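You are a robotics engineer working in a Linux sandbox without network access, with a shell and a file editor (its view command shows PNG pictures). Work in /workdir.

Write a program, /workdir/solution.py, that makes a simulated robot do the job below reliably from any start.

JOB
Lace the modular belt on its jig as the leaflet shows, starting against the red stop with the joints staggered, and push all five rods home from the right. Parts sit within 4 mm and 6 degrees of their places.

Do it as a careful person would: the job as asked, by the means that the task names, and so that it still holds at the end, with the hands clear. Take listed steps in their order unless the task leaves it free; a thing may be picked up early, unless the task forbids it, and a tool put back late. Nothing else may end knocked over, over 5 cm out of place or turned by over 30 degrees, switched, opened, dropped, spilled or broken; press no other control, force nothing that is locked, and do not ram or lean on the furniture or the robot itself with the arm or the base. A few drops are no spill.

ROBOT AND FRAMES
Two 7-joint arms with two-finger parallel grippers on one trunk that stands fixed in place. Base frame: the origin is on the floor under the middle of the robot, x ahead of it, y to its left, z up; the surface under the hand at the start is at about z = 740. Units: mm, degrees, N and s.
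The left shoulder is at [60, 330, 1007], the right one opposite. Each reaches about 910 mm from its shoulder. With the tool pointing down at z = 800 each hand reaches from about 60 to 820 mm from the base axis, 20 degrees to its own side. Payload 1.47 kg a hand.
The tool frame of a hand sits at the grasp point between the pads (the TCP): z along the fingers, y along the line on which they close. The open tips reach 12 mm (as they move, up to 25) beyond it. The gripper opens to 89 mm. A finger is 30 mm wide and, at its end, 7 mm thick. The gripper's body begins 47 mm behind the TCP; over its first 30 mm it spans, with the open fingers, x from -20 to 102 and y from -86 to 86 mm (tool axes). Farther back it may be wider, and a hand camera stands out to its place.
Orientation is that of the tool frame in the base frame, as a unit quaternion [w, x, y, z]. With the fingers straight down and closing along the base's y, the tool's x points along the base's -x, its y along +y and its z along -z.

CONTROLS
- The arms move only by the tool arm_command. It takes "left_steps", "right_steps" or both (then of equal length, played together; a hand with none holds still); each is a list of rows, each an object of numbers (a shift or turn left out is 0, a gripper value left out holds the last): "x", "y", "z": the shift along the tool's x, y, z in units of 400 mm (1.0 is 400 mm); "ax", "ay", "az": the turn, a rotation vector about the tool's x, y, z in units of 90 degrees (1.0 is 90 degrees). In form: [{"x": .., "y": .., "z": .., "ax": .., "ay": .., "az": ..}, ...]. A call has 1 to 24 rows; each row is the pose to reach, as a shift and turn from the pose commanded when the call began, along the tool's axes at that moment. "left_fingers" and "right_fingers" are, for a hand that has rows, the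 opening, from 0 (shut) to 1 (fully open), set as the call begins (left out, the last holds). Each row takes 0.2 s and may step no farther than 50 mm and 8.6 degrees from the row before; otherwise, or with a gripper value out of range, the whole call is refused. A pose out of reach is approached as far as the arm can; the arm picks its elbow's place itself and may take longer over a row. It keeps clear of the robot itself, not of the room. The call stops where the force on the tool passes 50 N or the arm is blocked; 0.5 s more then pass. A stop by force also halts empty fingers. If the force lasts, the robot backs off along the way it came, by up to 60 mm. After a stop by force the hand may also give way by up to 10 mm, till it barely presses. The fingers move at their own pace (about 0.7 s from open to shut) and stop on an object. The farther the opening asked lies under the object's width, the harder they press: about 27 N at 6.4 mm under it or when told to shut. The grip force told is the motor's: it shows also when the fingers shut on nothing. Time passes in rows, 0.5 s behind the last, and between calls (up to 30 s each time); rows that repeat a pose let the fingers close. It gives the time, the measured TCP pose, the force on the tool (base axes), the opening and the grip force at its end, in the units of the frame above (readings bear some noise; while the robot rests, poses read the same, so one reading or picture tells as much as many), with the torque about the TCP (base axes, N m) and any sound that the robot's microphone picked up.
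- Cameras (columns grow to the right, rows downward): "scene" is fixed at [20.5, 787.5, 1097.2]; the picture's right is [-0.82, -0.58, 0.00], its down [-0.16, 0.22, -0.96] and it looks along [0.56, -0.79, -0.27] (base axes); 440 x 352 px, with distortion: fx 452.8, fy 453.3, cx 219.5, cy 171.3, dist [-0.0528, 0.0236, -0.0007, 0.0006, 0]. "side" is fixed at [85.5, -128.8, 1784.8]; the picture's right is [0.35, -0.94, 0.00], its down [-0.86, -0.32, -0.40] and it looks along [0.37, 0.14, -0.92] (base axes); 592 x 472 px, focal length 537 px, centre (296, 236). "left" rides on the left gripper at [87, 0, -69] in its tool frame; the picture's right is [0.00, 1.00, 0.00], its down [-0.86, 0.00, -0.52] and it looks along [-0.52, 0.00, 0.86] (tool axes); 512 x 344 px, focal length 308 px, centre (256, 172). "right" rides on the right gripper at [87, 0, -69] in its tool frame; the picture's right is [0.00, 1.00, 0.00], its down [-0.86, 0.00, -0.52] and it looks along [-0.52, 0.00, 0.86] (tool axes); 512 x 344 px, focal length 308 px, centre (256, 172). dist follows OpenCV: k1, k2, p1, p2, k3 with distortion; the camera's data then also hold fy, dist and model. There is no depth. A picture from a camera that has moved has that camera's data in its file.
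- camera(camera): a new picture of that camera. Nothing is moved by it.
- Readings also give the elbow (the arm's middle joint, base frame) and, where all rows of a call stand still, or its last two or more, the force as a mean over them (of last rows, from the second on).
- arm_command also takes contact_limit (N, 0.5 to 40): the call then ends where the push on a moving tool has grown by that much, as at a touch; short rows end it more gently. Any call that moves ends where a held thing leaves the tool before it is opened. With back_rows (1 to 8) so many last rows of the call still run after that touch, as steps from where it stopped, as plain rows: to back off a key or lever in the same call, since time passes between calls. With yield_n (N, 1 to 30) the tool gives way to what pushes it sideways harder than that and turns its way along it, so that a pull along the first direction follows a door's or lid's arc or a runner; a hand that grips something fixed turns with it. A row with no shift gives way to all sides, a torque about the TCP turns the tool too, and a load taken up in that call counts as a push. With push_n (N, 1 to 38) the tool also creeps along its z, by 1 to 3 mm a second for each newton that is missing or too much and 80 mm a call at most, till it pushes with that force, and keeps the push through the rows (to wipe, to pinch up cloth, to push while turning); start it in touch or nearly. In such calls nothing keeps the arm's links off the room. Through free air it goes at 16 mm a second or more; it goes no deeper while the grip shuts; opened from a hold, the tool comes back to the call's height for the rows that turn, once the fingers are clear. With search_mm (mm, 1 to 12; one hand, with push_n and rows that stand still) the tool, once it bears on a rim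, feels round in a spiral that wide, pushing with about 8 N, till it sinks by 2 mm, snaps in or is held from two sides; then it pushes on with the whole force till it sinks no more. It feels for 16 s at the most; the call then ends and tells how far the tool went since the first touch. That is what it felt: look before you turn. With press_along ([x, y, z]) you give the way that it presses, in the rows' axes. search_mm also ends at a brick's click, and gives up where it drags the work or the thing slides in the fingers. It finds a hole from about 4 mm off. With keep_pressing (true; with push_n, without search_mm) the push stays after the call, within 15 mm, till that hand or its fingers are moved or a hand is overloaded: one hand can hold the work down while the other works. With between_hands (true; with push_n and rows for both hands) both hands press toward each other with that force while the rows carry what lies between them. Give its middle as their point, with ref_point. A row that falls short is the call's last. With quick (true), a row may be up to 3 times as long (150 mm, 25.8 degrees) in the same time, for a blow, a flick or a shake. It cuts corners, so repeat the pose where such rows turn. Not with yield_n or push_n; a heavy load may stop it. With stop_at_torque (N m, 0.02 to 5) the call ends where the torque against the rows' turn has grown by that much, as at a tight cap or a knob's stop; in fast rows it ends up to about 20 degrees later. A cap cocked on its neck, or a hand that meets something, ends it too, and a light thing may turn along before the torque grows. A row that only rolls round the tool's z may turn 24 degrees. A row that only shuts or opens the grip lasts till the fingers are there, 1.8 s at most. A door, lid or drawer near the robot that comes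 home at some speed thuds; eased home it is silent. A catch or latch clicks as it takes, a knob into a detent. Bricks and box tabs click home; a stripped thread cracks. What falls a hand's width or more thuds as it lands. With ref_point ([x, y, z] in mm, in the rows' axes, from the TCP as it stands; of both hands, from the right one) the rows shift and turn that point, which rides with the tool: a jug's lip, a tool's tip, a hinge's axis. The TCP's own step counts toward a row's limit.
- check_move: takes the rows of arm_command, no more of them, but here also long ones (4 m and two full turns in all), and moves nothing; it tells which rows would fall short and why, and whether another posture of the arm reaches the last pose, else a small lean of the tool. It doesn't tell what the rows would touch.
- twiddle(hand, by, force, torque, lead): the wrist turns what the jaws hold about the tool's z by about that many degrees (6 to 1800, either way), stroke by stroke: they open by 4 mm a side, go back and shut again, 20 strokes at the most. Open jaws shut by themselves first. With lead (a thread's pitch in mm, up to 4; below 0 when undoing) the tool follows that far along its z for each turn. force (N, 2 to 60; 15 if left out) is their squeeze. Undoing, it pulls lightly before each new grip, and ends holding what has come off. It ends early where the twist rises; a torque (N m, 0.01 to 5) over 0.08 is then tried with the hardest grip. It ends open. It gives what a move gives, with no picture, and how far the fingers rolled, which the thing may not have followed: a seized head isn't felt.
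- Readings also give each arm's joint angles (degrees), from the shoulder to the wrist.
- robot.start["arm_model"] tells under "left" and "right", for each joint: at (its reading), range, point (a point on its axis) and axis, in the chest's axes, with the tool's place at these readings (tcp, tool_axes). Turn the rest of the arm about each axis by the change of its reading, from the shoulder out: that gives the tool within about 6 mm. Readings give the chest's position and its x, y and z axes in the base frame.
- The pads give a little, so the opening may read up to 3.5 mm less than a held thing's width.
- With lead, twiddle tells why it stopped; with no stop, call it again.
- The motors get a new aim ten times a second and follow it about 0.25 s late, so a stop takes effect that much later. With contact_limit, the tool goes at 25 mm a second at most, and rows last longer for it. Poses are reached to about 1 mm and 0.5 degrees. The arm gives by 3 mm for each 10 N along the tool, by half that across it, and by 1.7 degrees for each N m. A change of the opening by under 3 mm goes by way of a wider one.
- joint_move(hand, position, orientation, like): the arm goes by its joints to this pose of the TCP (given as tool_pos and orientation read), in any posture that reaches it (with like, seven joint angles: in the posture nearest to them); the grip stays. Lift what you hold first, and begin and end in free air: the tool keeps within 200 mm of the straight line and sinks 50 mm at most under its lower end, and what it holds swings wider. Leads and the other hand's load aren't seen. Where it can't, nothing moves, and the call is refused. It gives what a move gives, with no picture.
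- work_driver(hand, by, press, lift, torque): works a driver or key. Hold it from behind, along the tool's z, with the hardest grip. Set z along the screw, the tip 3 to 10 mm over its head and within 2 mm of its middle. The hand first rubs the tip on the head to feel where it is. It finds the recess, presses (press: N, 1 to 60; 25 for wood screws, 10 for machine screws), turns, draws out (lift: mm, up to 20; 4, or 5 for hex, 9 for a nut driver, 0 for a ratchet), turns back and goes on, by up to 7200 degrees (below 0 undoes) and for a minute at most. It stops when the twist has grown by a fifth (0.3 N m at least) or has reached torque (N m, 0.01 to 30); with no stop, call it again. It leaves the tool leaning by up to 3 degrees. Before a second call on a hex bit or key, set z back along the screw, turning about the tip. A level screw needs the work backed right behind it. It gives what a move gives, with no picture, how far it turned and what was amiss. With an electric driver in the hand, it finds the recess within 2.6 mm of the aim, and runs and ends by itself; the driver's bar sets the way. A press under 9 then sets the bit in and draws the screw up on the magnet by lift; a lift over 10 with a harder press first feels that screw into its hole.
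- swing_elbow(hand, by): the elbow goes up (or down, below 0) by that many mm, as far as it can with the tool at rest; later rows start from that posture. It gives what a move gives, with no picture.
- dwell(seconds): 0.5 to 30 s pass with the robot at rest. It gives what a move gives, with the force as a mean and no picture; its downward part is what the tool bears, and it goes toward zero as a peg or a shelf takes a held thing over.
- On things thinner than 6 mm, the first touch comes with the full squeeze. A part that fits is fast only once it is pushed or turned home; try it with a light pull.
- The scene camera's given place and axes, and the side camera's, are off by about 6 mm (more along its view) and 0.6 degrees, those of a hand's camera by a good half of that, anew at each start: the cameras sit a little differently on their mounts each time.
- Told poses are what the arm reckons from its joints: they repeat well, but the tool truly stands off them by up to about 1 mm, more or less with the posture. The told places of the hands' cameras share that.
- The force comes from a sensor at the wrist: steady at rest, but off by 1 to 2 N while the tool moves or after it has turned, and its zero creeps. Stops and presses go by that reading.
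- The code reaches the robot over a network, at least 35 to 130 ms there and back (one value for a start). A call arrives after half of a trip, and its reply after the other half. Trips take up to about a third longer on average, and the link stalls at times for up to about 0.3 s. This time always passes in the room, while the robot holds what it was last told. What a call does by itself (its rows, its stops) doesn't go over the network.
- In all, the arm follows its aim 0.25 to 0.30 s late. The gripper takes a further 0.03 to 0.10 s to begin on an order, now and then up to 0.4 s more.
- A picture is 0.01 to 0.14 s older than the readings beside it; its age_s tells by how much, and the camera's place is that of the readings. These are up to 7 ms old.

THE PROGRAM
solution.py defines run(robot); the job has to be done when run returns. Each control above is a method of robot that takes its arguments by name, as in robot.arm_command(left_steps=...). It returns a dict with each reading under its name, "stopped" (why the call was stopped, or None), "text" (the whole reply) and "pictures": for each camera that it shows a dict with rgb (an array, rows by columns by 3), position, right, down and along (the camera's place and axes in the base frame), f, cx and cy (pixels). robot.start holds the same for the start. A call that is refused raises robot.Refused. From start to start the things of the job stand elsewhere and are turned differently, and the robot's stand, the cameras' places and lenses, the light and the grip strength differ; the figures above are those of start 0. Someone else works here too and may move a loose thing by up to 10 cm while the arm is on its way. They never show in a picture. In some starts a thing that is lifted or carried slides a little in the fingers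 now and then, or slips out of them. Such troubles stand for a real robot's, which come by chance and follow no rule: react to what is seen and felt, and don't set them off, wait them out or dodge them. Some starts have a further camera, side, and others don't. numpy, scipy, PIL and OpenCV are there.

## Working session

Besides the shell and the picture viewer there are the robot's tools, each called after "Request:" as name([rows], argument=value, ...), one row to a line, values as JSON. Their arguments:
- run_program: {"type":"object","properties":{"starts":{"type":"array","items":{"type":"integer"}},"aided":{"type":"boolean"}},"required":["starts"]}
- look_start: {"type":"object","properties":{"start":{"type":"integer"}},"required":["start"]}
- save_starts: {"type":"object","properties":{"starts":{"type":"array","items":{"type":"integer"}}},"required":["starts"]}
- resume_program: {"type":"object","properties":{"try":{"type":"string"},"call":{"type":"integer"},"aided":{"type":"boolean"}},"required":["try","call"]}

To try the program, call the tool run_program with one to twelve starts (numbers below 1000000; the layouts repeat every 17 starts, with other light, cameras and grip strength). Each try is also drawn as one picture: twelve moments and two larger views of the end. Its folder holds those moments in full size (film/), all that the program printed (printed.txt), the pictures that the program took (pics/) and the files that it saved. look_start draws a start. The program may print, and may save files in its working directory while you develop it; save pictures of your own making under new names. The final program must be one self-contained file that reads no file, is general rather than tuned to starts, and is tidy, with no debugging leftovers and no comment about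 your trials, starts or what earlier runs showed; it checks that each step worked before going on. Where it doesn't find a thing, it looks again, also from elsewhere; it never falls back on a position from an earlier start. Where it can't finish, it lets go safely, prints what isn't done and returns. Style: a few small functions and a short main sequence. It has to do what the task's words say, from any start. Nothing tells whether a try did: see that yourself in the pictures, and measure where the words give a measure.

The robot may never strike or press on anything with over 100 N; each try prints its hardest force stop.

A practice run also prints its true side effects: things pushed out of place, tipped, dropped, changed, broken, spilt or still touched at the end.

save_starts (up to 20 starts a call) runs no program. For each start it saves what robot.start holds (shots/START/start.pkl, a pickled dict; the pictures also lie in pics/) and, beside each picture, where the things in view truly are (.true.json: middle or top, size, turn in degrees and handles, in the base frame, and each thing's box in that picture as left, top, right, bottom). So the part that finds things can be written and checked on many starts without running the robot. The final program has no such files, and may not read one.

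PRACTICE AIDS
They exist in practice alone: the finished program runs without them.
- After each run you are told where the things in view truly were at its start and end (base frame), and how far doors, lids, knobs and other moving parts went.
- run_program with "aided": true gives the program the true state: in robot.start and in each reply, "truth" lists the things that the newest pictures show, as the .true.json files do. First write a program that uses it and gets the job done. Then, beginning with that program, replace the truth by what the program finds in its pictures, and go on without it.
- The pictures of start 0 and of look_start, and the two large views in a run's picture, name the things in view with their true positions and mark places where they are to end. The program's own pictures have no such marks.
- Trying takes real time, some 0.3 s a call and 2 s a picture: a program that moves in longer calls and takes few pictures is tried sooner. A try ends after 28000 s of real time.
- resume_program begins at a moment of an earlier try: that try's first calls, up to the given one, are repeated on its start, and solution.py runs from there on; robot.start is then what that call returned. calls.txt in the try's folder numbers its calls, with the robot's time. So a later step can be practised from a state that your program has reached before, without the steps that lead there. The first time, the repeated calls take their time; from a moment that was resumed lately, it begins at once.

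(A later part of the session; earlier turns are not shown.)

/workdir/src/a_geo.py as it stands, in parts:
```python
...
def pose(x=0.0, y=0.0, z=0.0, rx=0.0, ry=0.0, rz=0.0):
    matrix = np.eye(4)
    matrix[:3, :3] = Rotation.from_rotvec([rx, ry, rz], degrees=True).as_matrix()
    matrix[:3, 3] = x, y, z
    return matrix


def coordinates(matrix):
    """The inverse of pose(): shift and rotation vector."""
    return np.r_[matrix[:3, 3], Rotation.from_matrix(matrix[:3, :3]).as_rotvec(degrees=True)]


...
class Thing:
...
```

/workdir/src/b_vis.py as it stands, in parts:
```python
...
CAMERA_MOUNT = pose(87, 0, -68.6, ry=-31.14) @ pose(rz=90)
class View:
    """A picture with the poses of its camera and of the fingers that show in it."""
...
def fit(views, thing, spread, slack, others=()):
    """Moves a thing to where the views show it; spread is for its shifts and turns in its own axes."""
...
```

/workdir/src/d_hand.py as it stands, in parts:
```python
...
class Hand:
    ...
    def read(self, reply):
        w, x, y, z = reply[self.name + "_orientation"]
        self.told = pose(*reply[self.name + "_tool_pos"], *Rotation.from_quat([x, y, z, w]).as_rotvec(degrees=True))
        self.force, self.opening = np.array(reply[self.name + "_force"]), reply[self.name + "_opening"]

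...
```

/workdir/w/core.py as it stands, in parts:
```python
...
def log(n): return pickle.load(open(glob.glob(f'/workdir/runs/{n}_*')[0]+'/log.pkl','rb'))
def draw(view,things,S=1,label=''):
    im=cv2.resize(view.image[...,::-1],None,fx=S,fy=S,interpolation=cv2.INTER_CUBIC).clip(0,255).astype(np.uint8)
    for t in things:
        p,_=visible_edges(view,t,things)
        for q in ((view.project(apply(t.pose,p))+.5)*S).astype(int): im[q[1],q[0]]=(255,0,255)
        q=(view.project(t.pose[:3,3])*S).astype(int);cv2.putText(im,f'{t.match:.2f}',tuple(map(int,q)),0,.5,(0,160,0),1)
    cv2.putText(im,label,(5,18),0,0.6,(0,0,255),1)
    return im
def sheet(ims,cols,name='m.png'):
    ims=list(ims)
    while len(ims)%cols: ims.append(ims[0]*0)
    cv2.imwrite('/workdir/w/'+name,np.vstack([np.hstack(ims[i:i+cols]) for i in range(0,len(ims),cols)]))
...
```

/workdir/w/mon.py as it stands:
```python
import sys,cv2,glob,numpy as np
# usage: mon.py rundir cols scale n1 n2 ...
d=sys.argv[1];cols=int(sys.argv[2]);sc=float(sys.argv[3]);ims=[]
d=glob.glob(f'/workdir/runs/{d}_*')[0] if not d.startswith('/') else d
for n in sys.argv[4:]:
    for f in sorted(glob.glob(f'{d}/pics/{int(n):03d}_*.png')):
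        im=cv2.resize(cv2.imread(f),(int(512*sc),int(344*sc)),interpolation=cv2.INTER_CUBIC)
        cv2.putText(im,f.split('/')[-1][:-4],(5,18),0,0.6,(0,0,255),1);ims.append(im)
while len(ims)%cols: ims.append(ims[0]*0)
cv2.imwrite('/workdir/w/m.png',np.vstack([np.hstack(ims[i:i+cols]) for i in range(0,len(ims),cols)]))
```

View /workdir/start0/pics/000_side.png

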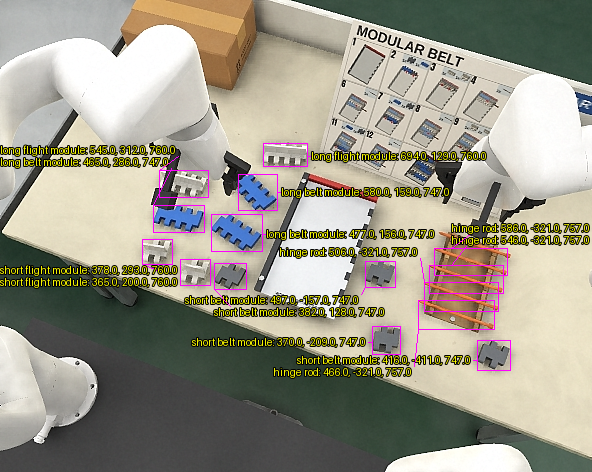

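View /workdir/start0/pics/000_scene.png

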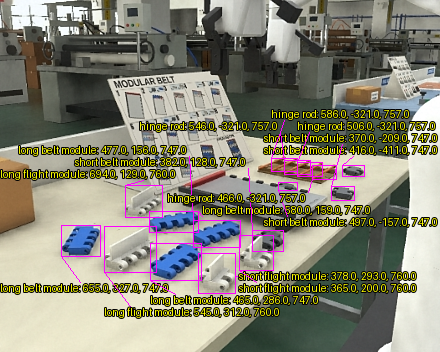

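```bash
cd /workdir; ls runs/004_start0 runs/005_start0 runs/005_start0/pics shots/0 shots/0/pics; cat runs/004_start0/trace.txt | cut -c1-170 | head -120
```

```text
runs/004_start0:
calls.txt
film
film.png
log.pkl
pics
printed.txt
solution.py
trace.txt

runs/005_start0:
calls.txt
film
film.png
log.pkl
pics
printed.txt
solution.py
trace.txt

runs/005_start0/pics:
228_right.json
228_right.png
230_right.json
230_right.png
232_right.json
232_right.png
237_right.json
237_right.png
241_right.json
241_right.png
246_right.json
246_right.png
249_right.json
249_right.png
260_right.json
260_right.png
262_right.json
262_right.png

shots/0:
pics
start.pkl

shots/0/pics:
000_left.json
000_left.png
000_left.true.json
000_right.json
000_right.png
000_right.true.json
000_scene.json
000_scene.png
000_scene.true.json
000_side.json
000_side.png
000_side.true.json
  #1 3.2 r [479.8, -330.5, 972.7] F [3.2, 3.4, -1.7] o 88.8 0.0
  #2 6.5 l [510.3, -45.0, 907.9] F [0.5, -0.1, -0.3] o 88.8 0.1
  #3 camera left
  #4 10.6 l [525.7, -19.6, 876.8] F [0.4, -0.3, 0.2] o 88.8 0.1
  #5 camera left
jig [636.48 -19.77 768.52   0.     0.    -0.12] 0.87 mount [-0.33  2.48  3.1   0.13  0.05  0.17]
  #6 13.5 r [480.0, -330.5, 972.7] F [3.2, 3.7, -1.7] o 88.8 0.1
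  #7 15.2 l [525.8, -19.5, 876.9] F [0.6, -0.5, 0.1] o 10.4 0.0
  #8 camera left
told vs cam [-0.68  0.52 -0.23 -0.14 -0.04  0.09]
  #9 16.9 l [536.6, -19.1, 802.0] F [0.2, -0.7, 0.5] o 10.4 0.1
steps y
  #10 17.9 l [536.6, -19.2, 802.3] F [0.3, -0.5, 0.5] o 10.4 0.0
  #11 19.0 l [536.6, -19.1, 802.3] F [0.6, -0.5, 0.5] o 10.4 0.0
  #12 20.1 l [536.6, -19.2, 802.3] F [0.6, -0.5, 0.3] o 10.4 0.1
  #13 21.1 l [536.6, -19.1, 802.3] F [0.6, -0.5, 0.5] o 10.4 0.0
  #14 22.2 l [536.6, -19.2, 802.3] F [0.7, -0.5, 0.5] o 10.4 0.0
  #15 23.3 l [536.6, -19.2, 802.3] F [0.6, -0.6, 0.4] o 10.4 0.0
  #16 24.3 l [536.6, -19.2, 802.3] F [0.5, -0.4, 0.6] o 10.4 0.1
  #17 25.4 l [536.6, -19.2, 802.3] F [0.7, -0.4, 0.4] o 10.4 0.1
  #18 26.5 l [536.6, -19.2, 802.3] F [0.6, -0.4, 0.3] o 10.4 0.0
  #19 27.5 l [536.6, -19.2, 802.3] F [0.5, -0.5, 0.1] o 10.4 0.1
slide x
  #20 28.6 l [539.6, -19.9, 802.5] F [0.4, -0.2, 0.2] o 10.4 0.1
  #21 29.7 l [543.0, -19.5, 802.7] F [0.6, -0.7, 0.2] o 10.4 0.1
  #22 31.0 l [545.8, -19.8, 802.7] F [0.2, -0.6, 0.2] o 10.4 0.1
  #23 32.0 l [548.4, -19.4, 802.6] F [0.0, -0.4, 0.4] o 10.4 0.0
  #24 33.1 l [551.0, -20.1, 802.8] F [0.3, -0.4, 0.1] o 10.4 0.0
  #25 34.4 l [554.8, -19.2, 802.7] F [0.3, -0.4, -0.2] o 10.4 0.1
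touch
  #26 38.3 l [543.8, -19.2, 795.3] F [0.5, 0.1, 1.2] o 10.8 0.1 stopped in row 16 (left hand): the force on the tool changed by as much as was asked; the commanded pose n
  #27 39.5 l [544.2, -19.2, 795.4] F [0.4, -0.2, 0.5] o 10.4 0.0
  #28 40.6 l [537.1, -19.6, 801.6] F [0.2, -0.3, 0.5] o 10.4 0.0
[536.48 -19.57 802.02]
  #29 41.9 l [537.4, -19.5, 861.2] F [0.1, 0.1, 0.5] o 10.4 0.0
  #30 43.4 l [537.4, -19.5, 860.8] F [0.1, 0.0, 0.3] o 61.6 0.1
  #31 46.6 l [478.2, 155.4, 835.7] F [-0.1, -0.1, 0.0] o 61.6 0.1
  #32 camera left
long belt [475.71 156.16 739.44   0.     0.   -13.76] 0.98
  #33 49.2 l [477.2, 156.2, 799.3] F [-0.1, -0.1, 0.0] o 61.6 0.0
  #34 51.5 l [476.6, 155.8, 764.1] F [0.1, 0.1, 0.2] o 61.6 0.1
  #35 53.3 l [476.5, 155.8, 764.0] F [0.4, 0.2, 0.1] o 52.0 26.9
  #36 54.8 l [477.2, 156.0, 838.8] F [0.1, 0.3, -0.2] o 52.0 26.5
  #37 56.9 l [553.0, -0.5, 807.8] F [0.5, 0.1, 0.1] o 52.0 26.8
  #38 camera left
held [ 0.02  1.02  1.04 -0.04 -0.01  0.1 ] 0.97
  #39 59.6 l [553.7, -0.7, 793.9] F [0.2, 0.2, 0.1] o 52.0 27.2 stopped in row 10 (left hand): the force on the tool changed by as much as was asked; the commanded pose n
  #40 60.9 l [553.6, -0.7, 793.9] F [0.2, 0.5, -0.3] o 60.1 0.0
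  #41 62.2 l [552.8, -1.0, 839.3] F [-0.1, 0.4, -0.4] o 60.1 0.1
  #42 63.7 l [552.8, -1.1, 839.2] F [-0.1, 0.5, -0.2] o 16.8 0.0
  #43 67.2 l [522.3, -5.0, 813.9] F [0.1, 0.4, -0.3] o 16.8 0.2
  #44 camera left
staged [ 0.55 -0.82  1.62  0.    0.   -0.09] 0.93 jig [-0.03 -0.21  0.97 -0.    0.01  0.01] 0.76
  #45 68.5 l [523.6, -6.4, 812.1] F [0.2, 0.0, -0.3] o 16.8 0.0
  #46 69.6 l [523.4, -6.4, 810.7] F [0.3, 0.2, -0.2] o 16.8 0.0
  #47 70.6 l [523.2, -6.3, 811.5] F [0.3, -0.1, -0.1] o 16.8 0.0
  #48 71.7 l [524.8, -6.5, 811.9] F [0.1, 0.1, 0.1] o 16.8 0.1
  #49 73.8 l [523.6, -6.2, 801.1] F [0.2, -0.3, -0.5] o 16.8 0.1
  #50 75.0 l [523.5, -6.2, 801.1] F [0.4, 0.0, -0.4] o 10.8 26.6
  #51 camera left
gripped [ 0.53 -1.23  1.49  0.15 -0.01 -0.07] 0.93
  #52 76.5 l [523.6, -1.8, 802.0] F [-0.5, 0.2, 0.1] o 10.8 26.8
  #53 79.4 l [562.5, -1.2, 802.0] F [0.3, 0.2, -0.1] o 10.8 26.9
  #54 80.5 l [563.0, -2.1, 801.9] F [0.0, 0.0, -0.6] o 10.8 27.0
  #55 81.6 l [562.6, -1.2, 802.0] F [-0.1, 0.1, 0.0] o 10.8 26.7
  #56 82.6 l [563.7, -1.4, 801.6] F [0.0, -0.2, 0.3] o 10.8 26.9
  #57 camera left
entry [-16.99  -0.8    2.2   -0.01  -0.11  -0.1 ] 0.93
  #58 85.5 l [579.9, -1.8, 801.5] F [0.1, 0.2, -0.3] o 10.8 27.1
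  #59 86.8 l [579.8, -1.6, 801.5] F [0.0, 0.2, -0.3] o 16.4 0.0
  #60 88.5 l [579.9, -1.3, 821.8] F [0.6, -0.1, -0.4] o 16.4 0.0
  #61 camera left
laid [-1.11 -0.64  1.2   0.28 -0.12 -0.19] 0.88 jig [ 0.4   0.07  0.5  -0.02  0.04  0.01] 0.82
  #62 89.8 l [579.0, -2.3, 852.4] F [0.5, 0.0, -0.4] o 16.4 0.1
  #63 91.5 l [579.0, -2.2, 852.2] F [0.5, 0.0, -0.5] o 62.0 0.0
  #64 94.8 l [381.6, 128.0, 835.5] F [0.1, 0.3, -0.4] o 62.0 0.1
  #65 camera left
short belt [381.69 128.44 739.46   0.     0.    -5.34] 1.0
  #66 98.0 l [381.6, 128.8, 799.0] F [-0.1, 0.4, -0.2] o 62.0 0.0
  #67 100.3 l [381.9, 128.7, 764.0] F [-0.2, 0.0, -0.1] o 62.0 0.0
  #68 102.1 l [381.8, 128.7, 764.0] F [0.0, -0.1, -0.3] o 52.0 26.8
  #69 103.6 l [381.9, 128.6, 839.4] F [-0.1, -0.3, -0.5] o 52.0 26.8
  #70 106.3 l [551.9, -63.8, 808.9] F [-0.1, 0.0, -0.1] o 52.0 26.9
  #71 camera left
held [-0.04  0.71  0.86  0.24  0.49  0.15] 0.9
  #72 109.2 l [551.9, -64.1, 794.2] F [0.2, 0.1, 0.5] o 52.0 26.9 stopped in row 10 (left hand): the force on the tool changed by as much as was asked; the commanded pose
  #73 110.5 l [551.9, -64.1, 794.2] F [-0.1, -0.1, -0.1] o 60.1 0.0
  #74 111.8 l [552.5, -64.1, 839.0] F [0.0, -0.1, -0.2] o 60.1 0.0
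  #75 113.3 l [552.2, -64.0, 839.0] F [0.4, 0.3, -0.3] o 17.2 0.1
  #76 116.8 l [522.6, -70.0, 813.9] F [0.0, 0.4, 0.1] o 17.2 0.0
  #77 camera left
staged [-1.4  -0.82  1.17  0.    0.   -0.52] 0.92 jig [-0.02 -0.08  0.52  0.    0.01 -0.  ] 0.78
  #78 118.0 l [521.7, -70.6, 810.8] F [-0.1, 0.1, 0.0] o 17.2 0.0
  #79 119.1 l [521.1, -70.0, 811.8] F [0.6, 0.2, -0.1] o 17.2 0.1
  #80 120.2 l [520.8, -70.1, 810.5] F [0.5, 0.0, -0.5] o 17.2 0.1
  #81 121.2 l [522.4, -70.0, 811.5] F [0.0, 0.0, -0.3] o 17.2 0.0
  #82 123.3 l [521.2, -70.3, 800.5] F [0.0, 0.0, 0.1] o 17.2 0.1
  #83 124.6 l [521.3, -70.2, 800.4] F [0.1, -0.1, 0.1] o 11.2 27.3
  #84 camera left
gripped [-1.29 -1.42  1.36  0.04  0.15  0.14] 0.94
  #85 126.1 l [523.8, -73.8, 801.1] F [0.1, 0.1, 0.3] o 11.2 26.2
  #86 129.0 l [557.5, -74.1, 800.8] F [-0.3, 0.2, -0.2] o 11.2 26.8 stopped in row 11 (left hand): the force on the tool changed by as much as was asked; the commanded po
  #87 camera left
entry [-23.17  -1.04   1.55   0.17   0.25   0.69] 0.92
  #88 130.5 l [557.6, -74.3, 800.7] F [-0.9, 0.3, 0.2] o 11.2 27.1 stopped in row 3 (left hand): the force on the tool changed by as much as was asked; the commanded pose
  #89 131.8 l [557.6, -74.3, 800.7] F [0.2, -0.1, 0.2] o 16.4 0.0
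  #90 133.6 l [557.8, -74.4, 821.0] F [0.0, 0.1, 0.4] o 16.4 0.0
  #91 camera left
laid [-23.13  -1.03   1.22   0.31   0.09   0.84] 0.91 jig [ 0.11 -0.1   0.37  0.    0.01 -0.  ] 0.85
  #92 134.9 l [557.4, -74.6, 851.9] F [0.2, -0.3, 0.2] o 16.4 0.0
  #93 136.4 l [557.4, -74.4, 851.5] F [0.4, -0.4, 0.1] o 62.0 0.1
  #94 139.7 l [366.1, 201.2, 836.0] F [-0.2, -0.2, 0.7] o 62.0 0.0
  #95 camera left
short flight [363.72 199.57 739.75   0.     0.     7.56] 0.9
  #96 142.1 l [365.3, 200.7, 799.5] F [0.0, -0.1, 0.4] o 62.0 0.0
  #97 144.4 l [364.9, 200.0, 764.4] F [-0.1, 0.1, 0.2] o 62.0 0.1
  #98 145.8 l [364.8, 200.1, 764.5] F [-0.1, 0.1, 0.0] o 52.0 26.9
  #99 147.3 l [365.0, 200.4, 839.5] F [0.0, -0.1, -0.3] o 52.0 26.9
  #100 149.8 l [514.8, 24.5, 808.5] F [0.3, 0.3, -0.4] o 52.0 27.0
  #101 camera left
```

```bash
cd /workdir; ls runs/004_start0/pics | grep png | tr '\n' ' '; python3 w/mon.py 004 3 1 $(ls runs/004_start0/pics | grep png | cut -c1-3 | sed -n '4,15p'); cat runs/004_start0/trace.txt | cut -c1-150 | sed -n '121,200p' | grep -v '^  #'; cat runs/005_start0/trace.txt | cut -c1-330 | tail -42
```

```text
000_left.png 000_right.png 000_scene.png 000_side.png 004_left.png 006_left.png 010_left.png 039_left.png 047_left.png 055_left.png 063_left.png 070_left.png 075_left.png 080_left.png 088_left.png 096_left.png 104_left.png 107_left.png 112_left.png 117_left.png 124_left.png 131_left.png 139_left.png 146_left.png 151_left.png 155_left.png 162_left.png 169_left.png 177_left.png 183_left.png 188_left.png held [ 0.04 -0.33  0.23  0.18 -0.13 -0.03] 0.86
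staged [-0.39 -0.91  1.27  0.    0.   -0.55] 0.8 jig [ 0.12 -0.21  0.67 -0.01  0.02  0.02] 0.74
gripped [-0.52 -1.48  1.73  0.07  0.66 -0.28] 0.87
entry [-18.4   -0.13   2.63  -0.09   0.72   0.21] 0.87
laid [-0.52  0.07  1.72 -0.03  0.18 -0.55] 0.68 jig [ 0.06 -0.29  0.86 -0.01  0.02  0.02] 0.79
long flight [543.43 311.77 739.71   0.     0.     5.56] 0.93
held [ 0.05  0.93  0.85  0.08 -0.25 -0.28] 0.9
staged [-0.95 -1.09  1.52  0.    0.    0.03] 0.84 jig [ 0.01 -0.41  0.43 -0.    0.02  0.01] 0.9
gripped [-1.03 -1.38  1.62 -0.06  0.31  0.28] 0.85
entry [-17.87  -0.88   2.08   0.02   0.23   0.29] 0.81
laid [-1.23 -0.52  1.61  0.08 -0.01  0.2 ] 0.68 jig [-0.15 -0.33  0.42 -0.    0.01 -0.  ] 0.79
  #31 275.7 l [542.9, -47.8, 850.1] F [0.0, 0.2, 0.1] o 16.4 0.1
d [ 0.   0.3 -0.5] [-0.23  0.46  0.11] [ 0.   1.3 -0.5]
  #32 278.9 l [479.4, 200.5, 925.3] F [-0.1, 0.2, 0.0] o 16.4 0.1
  #33 281.9 r [509.3, 4.9, 907.2] F [3.1, 3.7, -1.8] o 88.8 0.0
  #34 camera right
  #35 286.1 r [527.4, -19.4, 877.0] F [4.3, 5.2, -2.6] o 88.8 0.1
  #36 camera right
jig [637.92 -19.12 769.66   0.     0.    -0.07] 0.78 mount [ 4.6   2.84 -0.81 -0.11 -0.45  0.04]
  #37 289.6 r [539.8, -319.8, 872.1] F [2.9, 3.6, -1.8] o 88.8 0.1
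  #38 camera right
[(array([ 545.76, -388.14,  756.64,   -0.04,    0.  ,   -0.18]), np.float64(0.8985915492957747)), (array([ 505.73, -388.  ,  756.78,   -0.01,    0.  ,   -0.12]), np.float64(0.952247191011236)), (array([ 465.73, -387.82,  757.  ,   -0.01,   -0.  ,   -0.09]), np.float64(0.9413407821229051)), (array([ 624.75, -388.31,  756.71,    0
  #39 291.7 r [539.9, -319.9, 872.1] F [2.8, 3.7, -1.7] o 17.6 0.0
  #40 293.2 r [585.5, -320.2, 795.2] F [2.8, 3.6, -1.8] o 17.6 0.0
  #41 294.9 r [585.3, -320.5, 775.4] F [0.2, 0.0, 0.0] o 17.6 0.1
  #42 296.1 r [585.4, -320.5, 775.4] F [0.0, 0.0, 0.1] o 5.6 25.4
  #43 camera right
gripped [ 0.79  0.28  0.65 -0.08 -0.24  0.01] [ 585.04 -387.94  757.18    0.27   -0.     -0.29] 0.87
  #44 298.6 r [591.1, -170.0, 814.1] F [0.0, -0.1, -0.2] o 5.6 25.2
  #45 300.3 r [590.8, -169.8, 794.6] F [0.0, 0.0, 0.0] o 5.6 25.9
  #46 camera right
before [ 0.03 -0.11  0.09 -0.58 -0.    0.06] tip [-1.11 -3.29 -0.95] 0.83 jig [-0.01 -0.17  0.53 -0.    0.    0.  ] 0.57
  #47 302.1 r [590.8, -161.7, 794.8] F [0.1, -0.2, -0.1] o 5.6 25.6
  #48 303.8 r [590.8, -149.3, 794.6] F [0.3, -0.2, 0.2] o 5.6 25.3
  #49 305.7 r [591.2, -135.3, 794.8] F [-0.5, -0.9, 2.1] o 5.6 26.1
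  #50 307.5 r [591.3, -121.6, 794.6] F [0.2, -0.6, 1.9] o 5.6 26.3
  #51 camera right
in [ 0.08 -0.08  0.04 -0.57  0.    0.08] tip [-0.65 44.97 -0.89] 0.46 jig [ 0.01 -0.04  0.43 -0.    0.01 -0.  ] 0.55
  #52 309.0 r [591.0, -121.4, 794.1] F [0.2, 0.0, -0.1] o 17.9 0.0
  #53 310.5 r [590.7, -219.4, 794.3] F [0.0, 0.1, -0.3] o 17.9 0.0
  #54 camera right
  #55 311.9 r [590.7, -219.4, 794.3] F [0.0, 0.1, -0.2] o 0.0 21.4
  #56 314.6 r [590.8, -183.9, 796.7] F [0.1, -0.2, 0.3] o 0.0 21.7
  #57 317.1 r [591.0, -153.8, 796.2] F [0.0, 0.0, 0.1] o 0.0 22.1
  #58 319.3 r [590.7, -128.6, 796.1] F [-0.1, 0.0, 0.0] o 0.0 22.3
  #59 320.8 r [590.7, -119.2, 796.7] F [0.0, -0.1, -0.1] o 0.0 21.5
  #60 322.1 r [591.1, -113.7, 795.6] F [0.0, -0.1, -0.1] o 0.0 21.6
  #61 323.2 r [590.9, -113.2, 795.8] F [0.0, -2.8, 0.2] o 0.0 21.0
  #62 324.3 r [591.7, -113.1, 796.0] F [-0.3, -5.9, 0.9] o 0.0 21.2
  #63 325.9 r [591.6, -72.7, 840.3] F [-0.2, -0.1, 0.2] o 0.0 22.1
  #64 camera right
  #65 327.8 r [591.6, -72.7, 840.5] F [0.0, -0.2, 0.1] o 88.8 0.0
  #66 camera right
```

View /workdir/w/m.png

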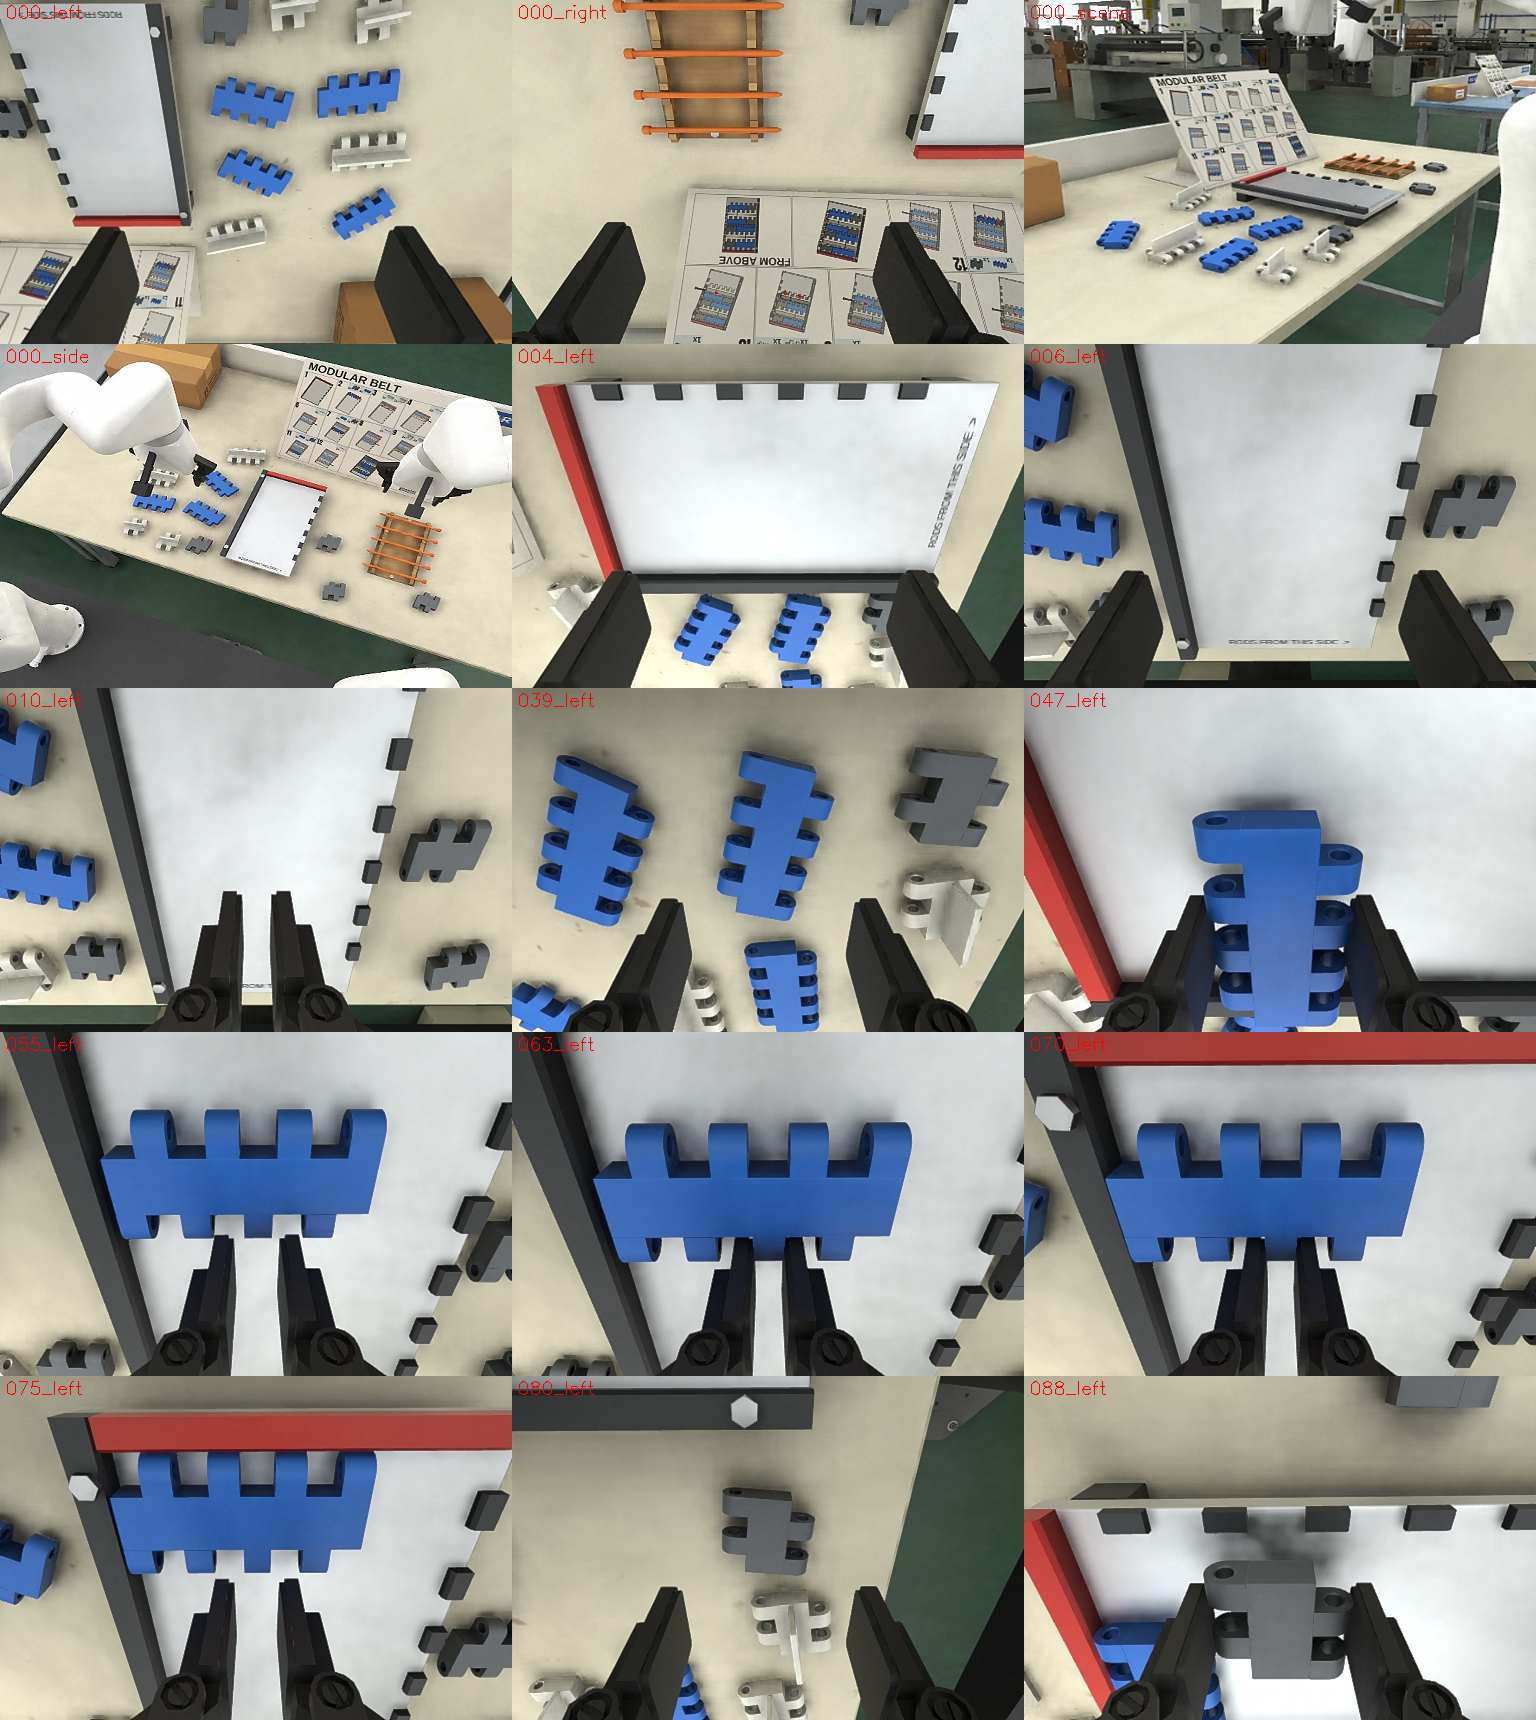

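```bash
cd /workdir; python3 - <<'E'
import cv2,numpy as np
ims=[]
for f in ('004_start0/pics/107_left','004_start0/pics/112_left','004_start0/pics/146_left','004_start0/pics/188_left','005_start0/pics/260_right','005_start0/pics/241_right'):
    ims.append(cv2.resize(cv2.imread(f'runs/{f}.png'),None,fx=1.8,fy=1.8,interpolation=cv2.INTER_CUBIC))
cv2.imwrite('w/m.png',np.vstack([np.hstack(ims[i:i+2]) for i in (0,2,4)]))
E
```

```text
(no output)
```

View /workdir/w/m.png

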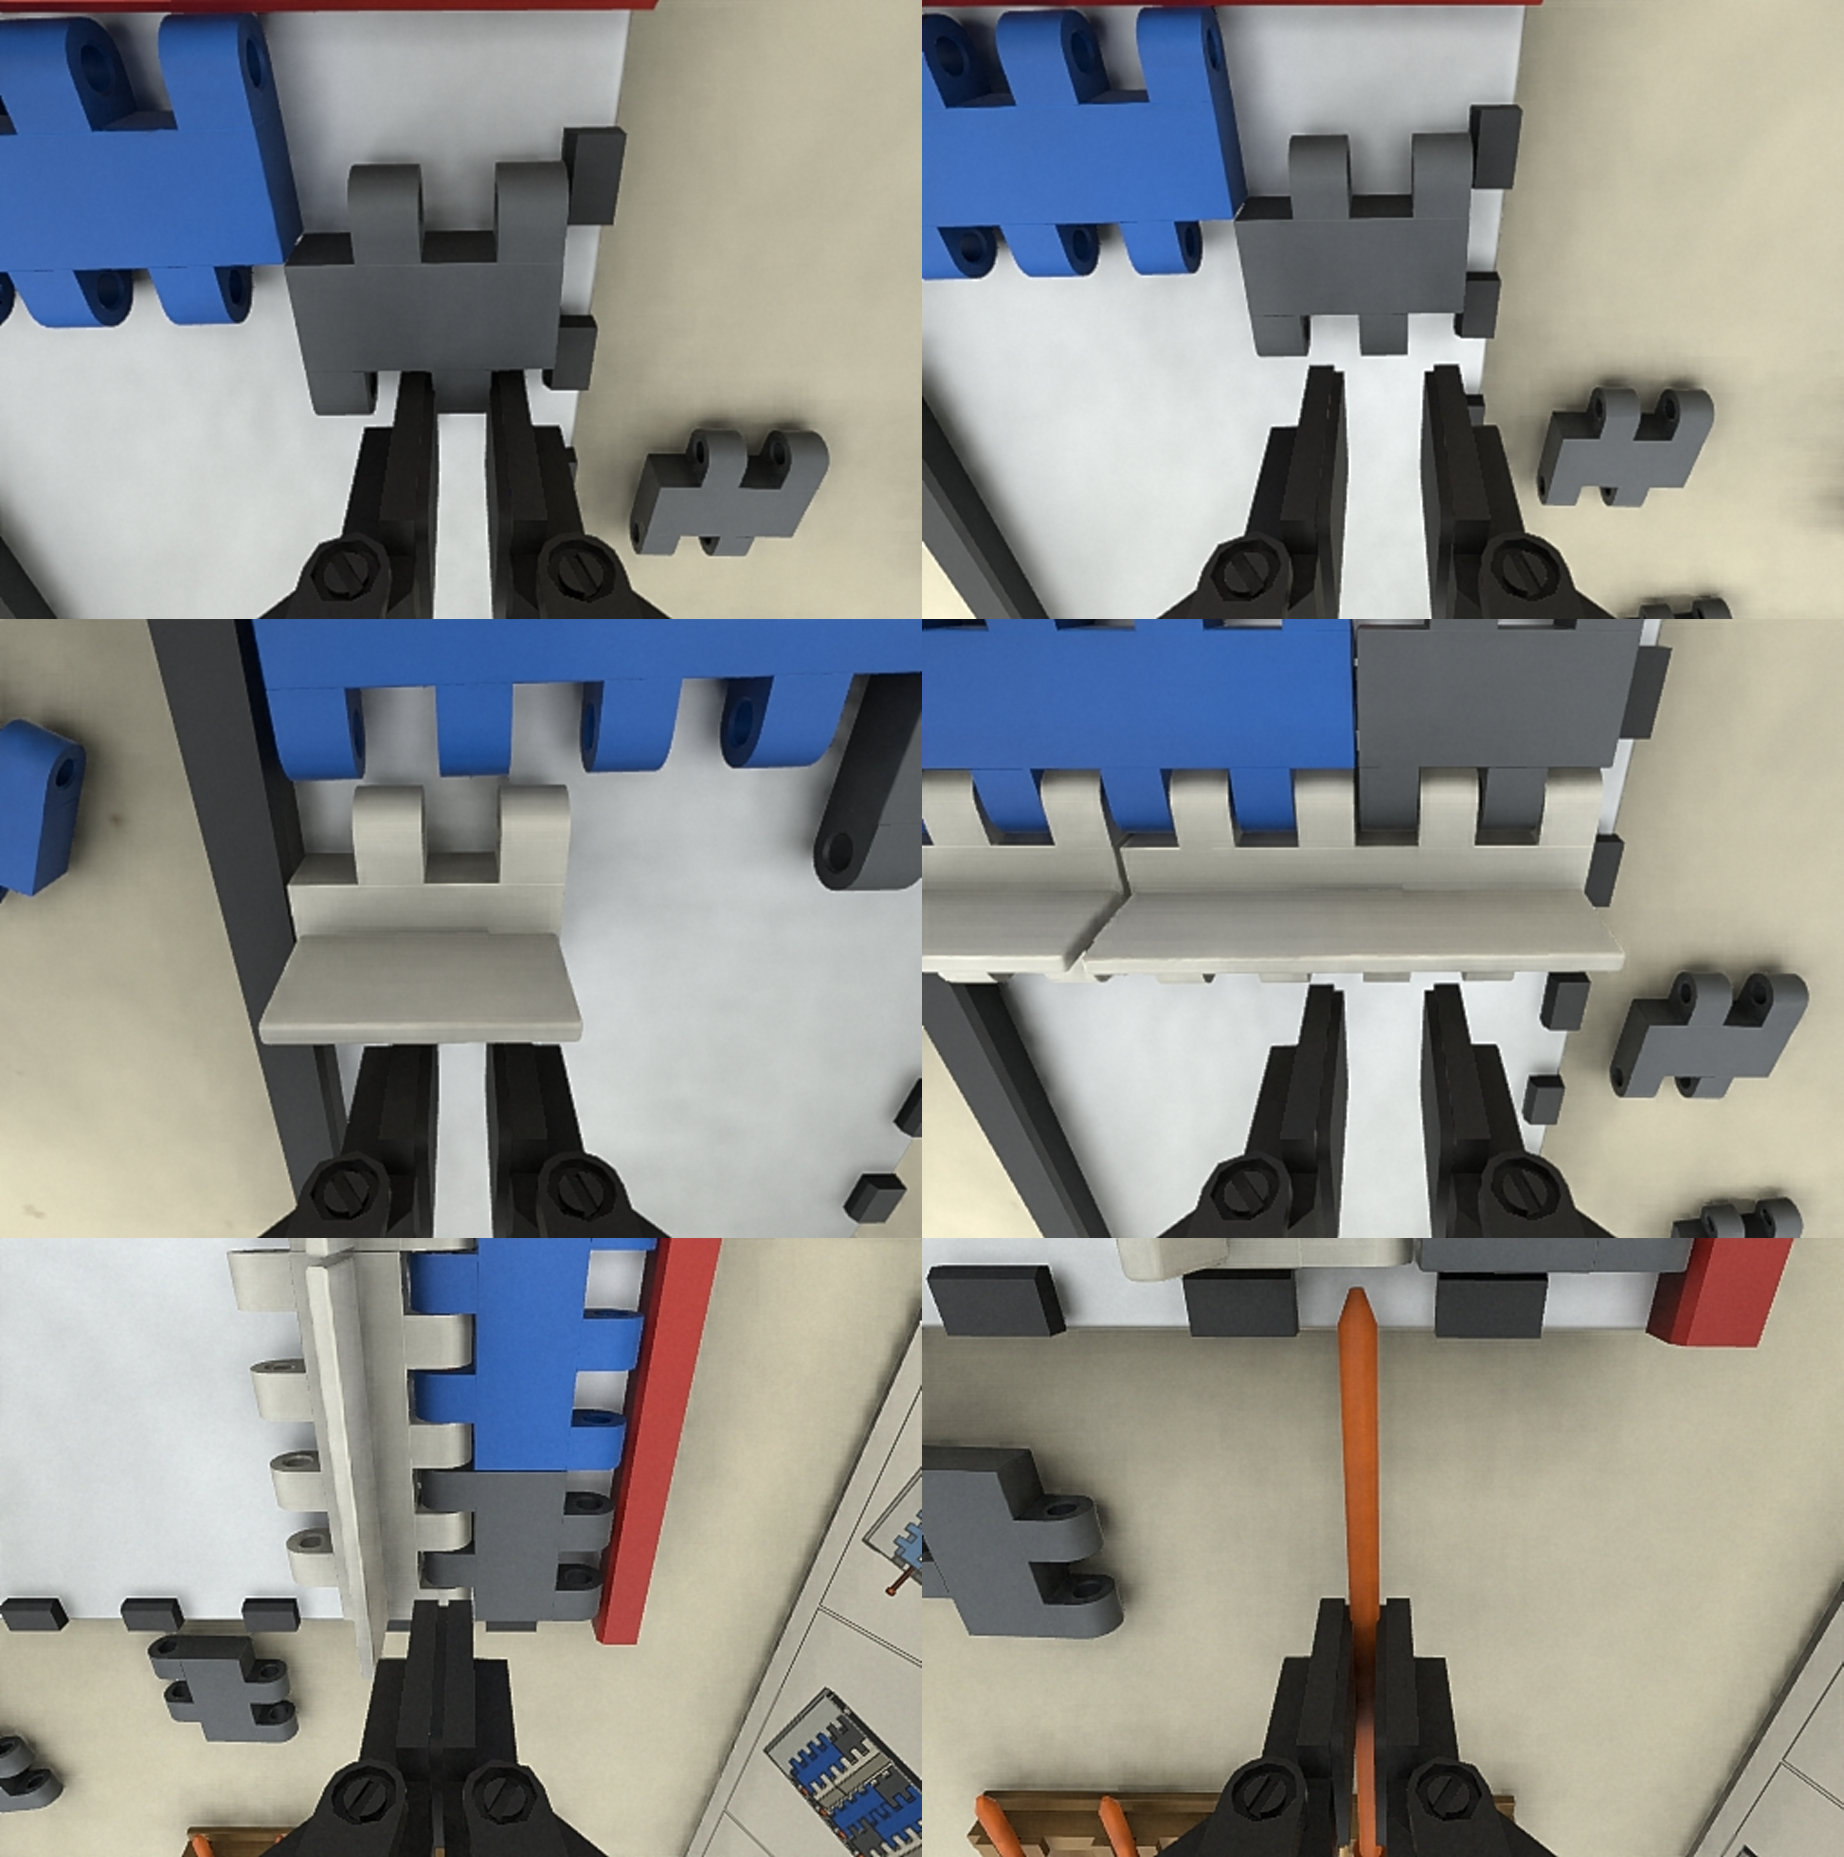

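```bash
cd /workdir/w; cat > t3.py <<'E'
exec(open('core.py').read())
def told(r,h):
    w,x,y,z=r[h+'_orientation'];return pose(*r[h+'_tool_pos'],*Rotation.from_quat([x,y,z,w]).as_rotvec(degrees=True))
st,L=log('004')
mount=CAMERA_MOUNT@pose(-0.33,2.48,3.1,0.13,0.05,0.17)
V={};last=st
for i,(k,a,r) in enumerate(L):
    if k=='camera': V[i+1]=View(r['pictures']['left'],told(last,'left'),last['left_opening'],mount)
    else: last=r
J=pose(636.48,-19.77,769.5,rz=-.12)
if __name__=='__main__':
  print(L[86][2].keys());print(L[86][2]['text']);print(L[86][2]['truth'])
  ims=[]
  for n in (87,91):
    v=V[n];a=Thing('long belt',J@pose(-27.4,23.4));b=Thing('short belt',J@pose(-49.5,-49,rz=.7));j=Thing('jig',J)
    for t in (a,b,j): fit([v],t,(1,1,.2,.1,.1,1),2,[a,b,j]);print(t.kind,coordinates(inv(J)@t.pose),t.match)
    ims.append(draw(v,[a,b,j],5)[0:1250,450:1900])
  sheet(ims[:1],1)
E
python3 t3.py
```

```text
dict_keys(['stopped', 'text', 'taken', 'truth', 'pictures'])
taken
[{'name': 'long belt module', 'centre': [655.0, 327.0, 747.0], 'size': [95.0, 52.0, 14.0], 'yaw': -52.0, 'tilt': 0, 'foot_top_z': [740.0, 754.0]}, {'name': 'short belt module', 'centre': [416.0, -411.0, 747.0], 'size': [47.0, 52.0, 14.0], 'yaw': -97.0, 'tilt': 0, 'foot_top_z': [740.0, 754.0]}, {'name': 'short flight module', 'centre': [378.0, 293.0, 760.0], 'size': [47.0, 52.0, 39.0], 'yaw': -79.0, 'tilt': 0, 'foot_top_z': [740.0, 779.0]}, {'name': 'long flight module', 'centre': [694.0, 129.0, 760.0], 'size': [95.0, 52.0, 39.0], 'yaw': -75.0, 'tilt': 0, 'foot_top_z': [740.0, 779.0]}, {'name': 'long belt module', 'centre': [580.0, 159.0, 747.0], 'size': [95.0, 52.0, 14.0], 'yaw': -118.0, 'tilt': 0, 'foot_top_z': [740.0, 754.0]}, {'name': 'short belt module', 'centre': [497.0, -157.0, 747.0], 'size': [47.0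, 52.0, 14.0], 'yaw': -92.0, 'tilt': 0, 'foot_top_z': [740.0, 754.0]}, {'name': 'short belt module', 'centre': [370.0, -209.0, 747.0], 'size': [47.0, 52.0, 14.0], 'yaw': -80.0, 'tilt': 0, 'foot_top_z': [740.0, 754.0]}, {'name': 'long belt module', 'centre': [465.0, 286.0, 747.0], 'size': [95.0, 52.0, 14.0], 'yaw': -84.0, 'tilt': 0, 'foot_top_z': [740.0, 754.0]}, {'name': 'long flight module', 'centre': [545.0, 312.0, 760.0], 'size': [95.0, 52.0, 39.0], 'yaw': -84.0, 'tilt': 0, 'foot_top_z': [740.0, 779.0]}, {'name': 'short flight module', 'centre': [365.0, 200.0, 760.0], 'size': [47.0, 52.0, 39.0], 'yaw': -82.0, 'tilt': 0, 'foot_top_z': [740.0, 779.0]}, {'name': 'short belt module', 'centre': [588.0, -69.0, 777.0], 'size': [47.0, 52.0, 14.0], 'yaw': -89.0, 'tilt': 0, 'foot_top_z': [770.0, 784.0]}, {'name': 'long belt module', 'centre': [609.0, 3.0, 777.0], 'size': [95.0, 52.0, 14.0], 'yaw': -89.0, 'tilt': 0, 'foot_top_z': [770.0, 784.0]}, {'name': 'hinge rod', 'centre': [466.0, -321.0, 757.0], 'size': [10.0, 10.0, 151.0], 'yaw': 180.0, 'tilt': 90, 'foot_top_z': [751.0, 763.0]}, {'name': 'hinge rod', 'centre': [506.0, -321.0, 757.0], 'size': [10.0, 10.0, 151.0], 'yaw': 180.0, 'tilt': 90, 'foot_top_z': [751.0, 763.0]}, {'name': 'hinge rod', 'centre': [546.0, -321.0, 757.0], 'size': [10.0, 10.0, 151.0], 'yaw': 180.0, 'tilt': 90, 'foot_top_z': [751.0, 763.0]}, {'name': 'hinge rod', 'centre': [586.0, -321.0, 757.0], 'size': [10.0, 10.0, 151.0], 'yaw': 180.0, 'tilt': 90, 'foot_top_z': [751.0, 763.0]}]
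long belt [-27.18  23.62   0.2    0.02   0.     1.42] 0.9447236180904522
short belt [-48.6  -48.09   0.19   0.01   0.02   0.73] 0.9009009009009009
jig [ 0.25  1.07 -0.09  0.01 -0.04  0.05] 0.6418918918918919
long belt [-27.32  23.58   0.17   0.03  -0.     1.49] 0.9379562043795621
short belt [-48.54 -48.22  -0.     0.01   0.     1.03] 0.9502487562189055
jig [ 0.59  1.01  0.   -0.01  0.02  0.35] 0.8082901554404145
```

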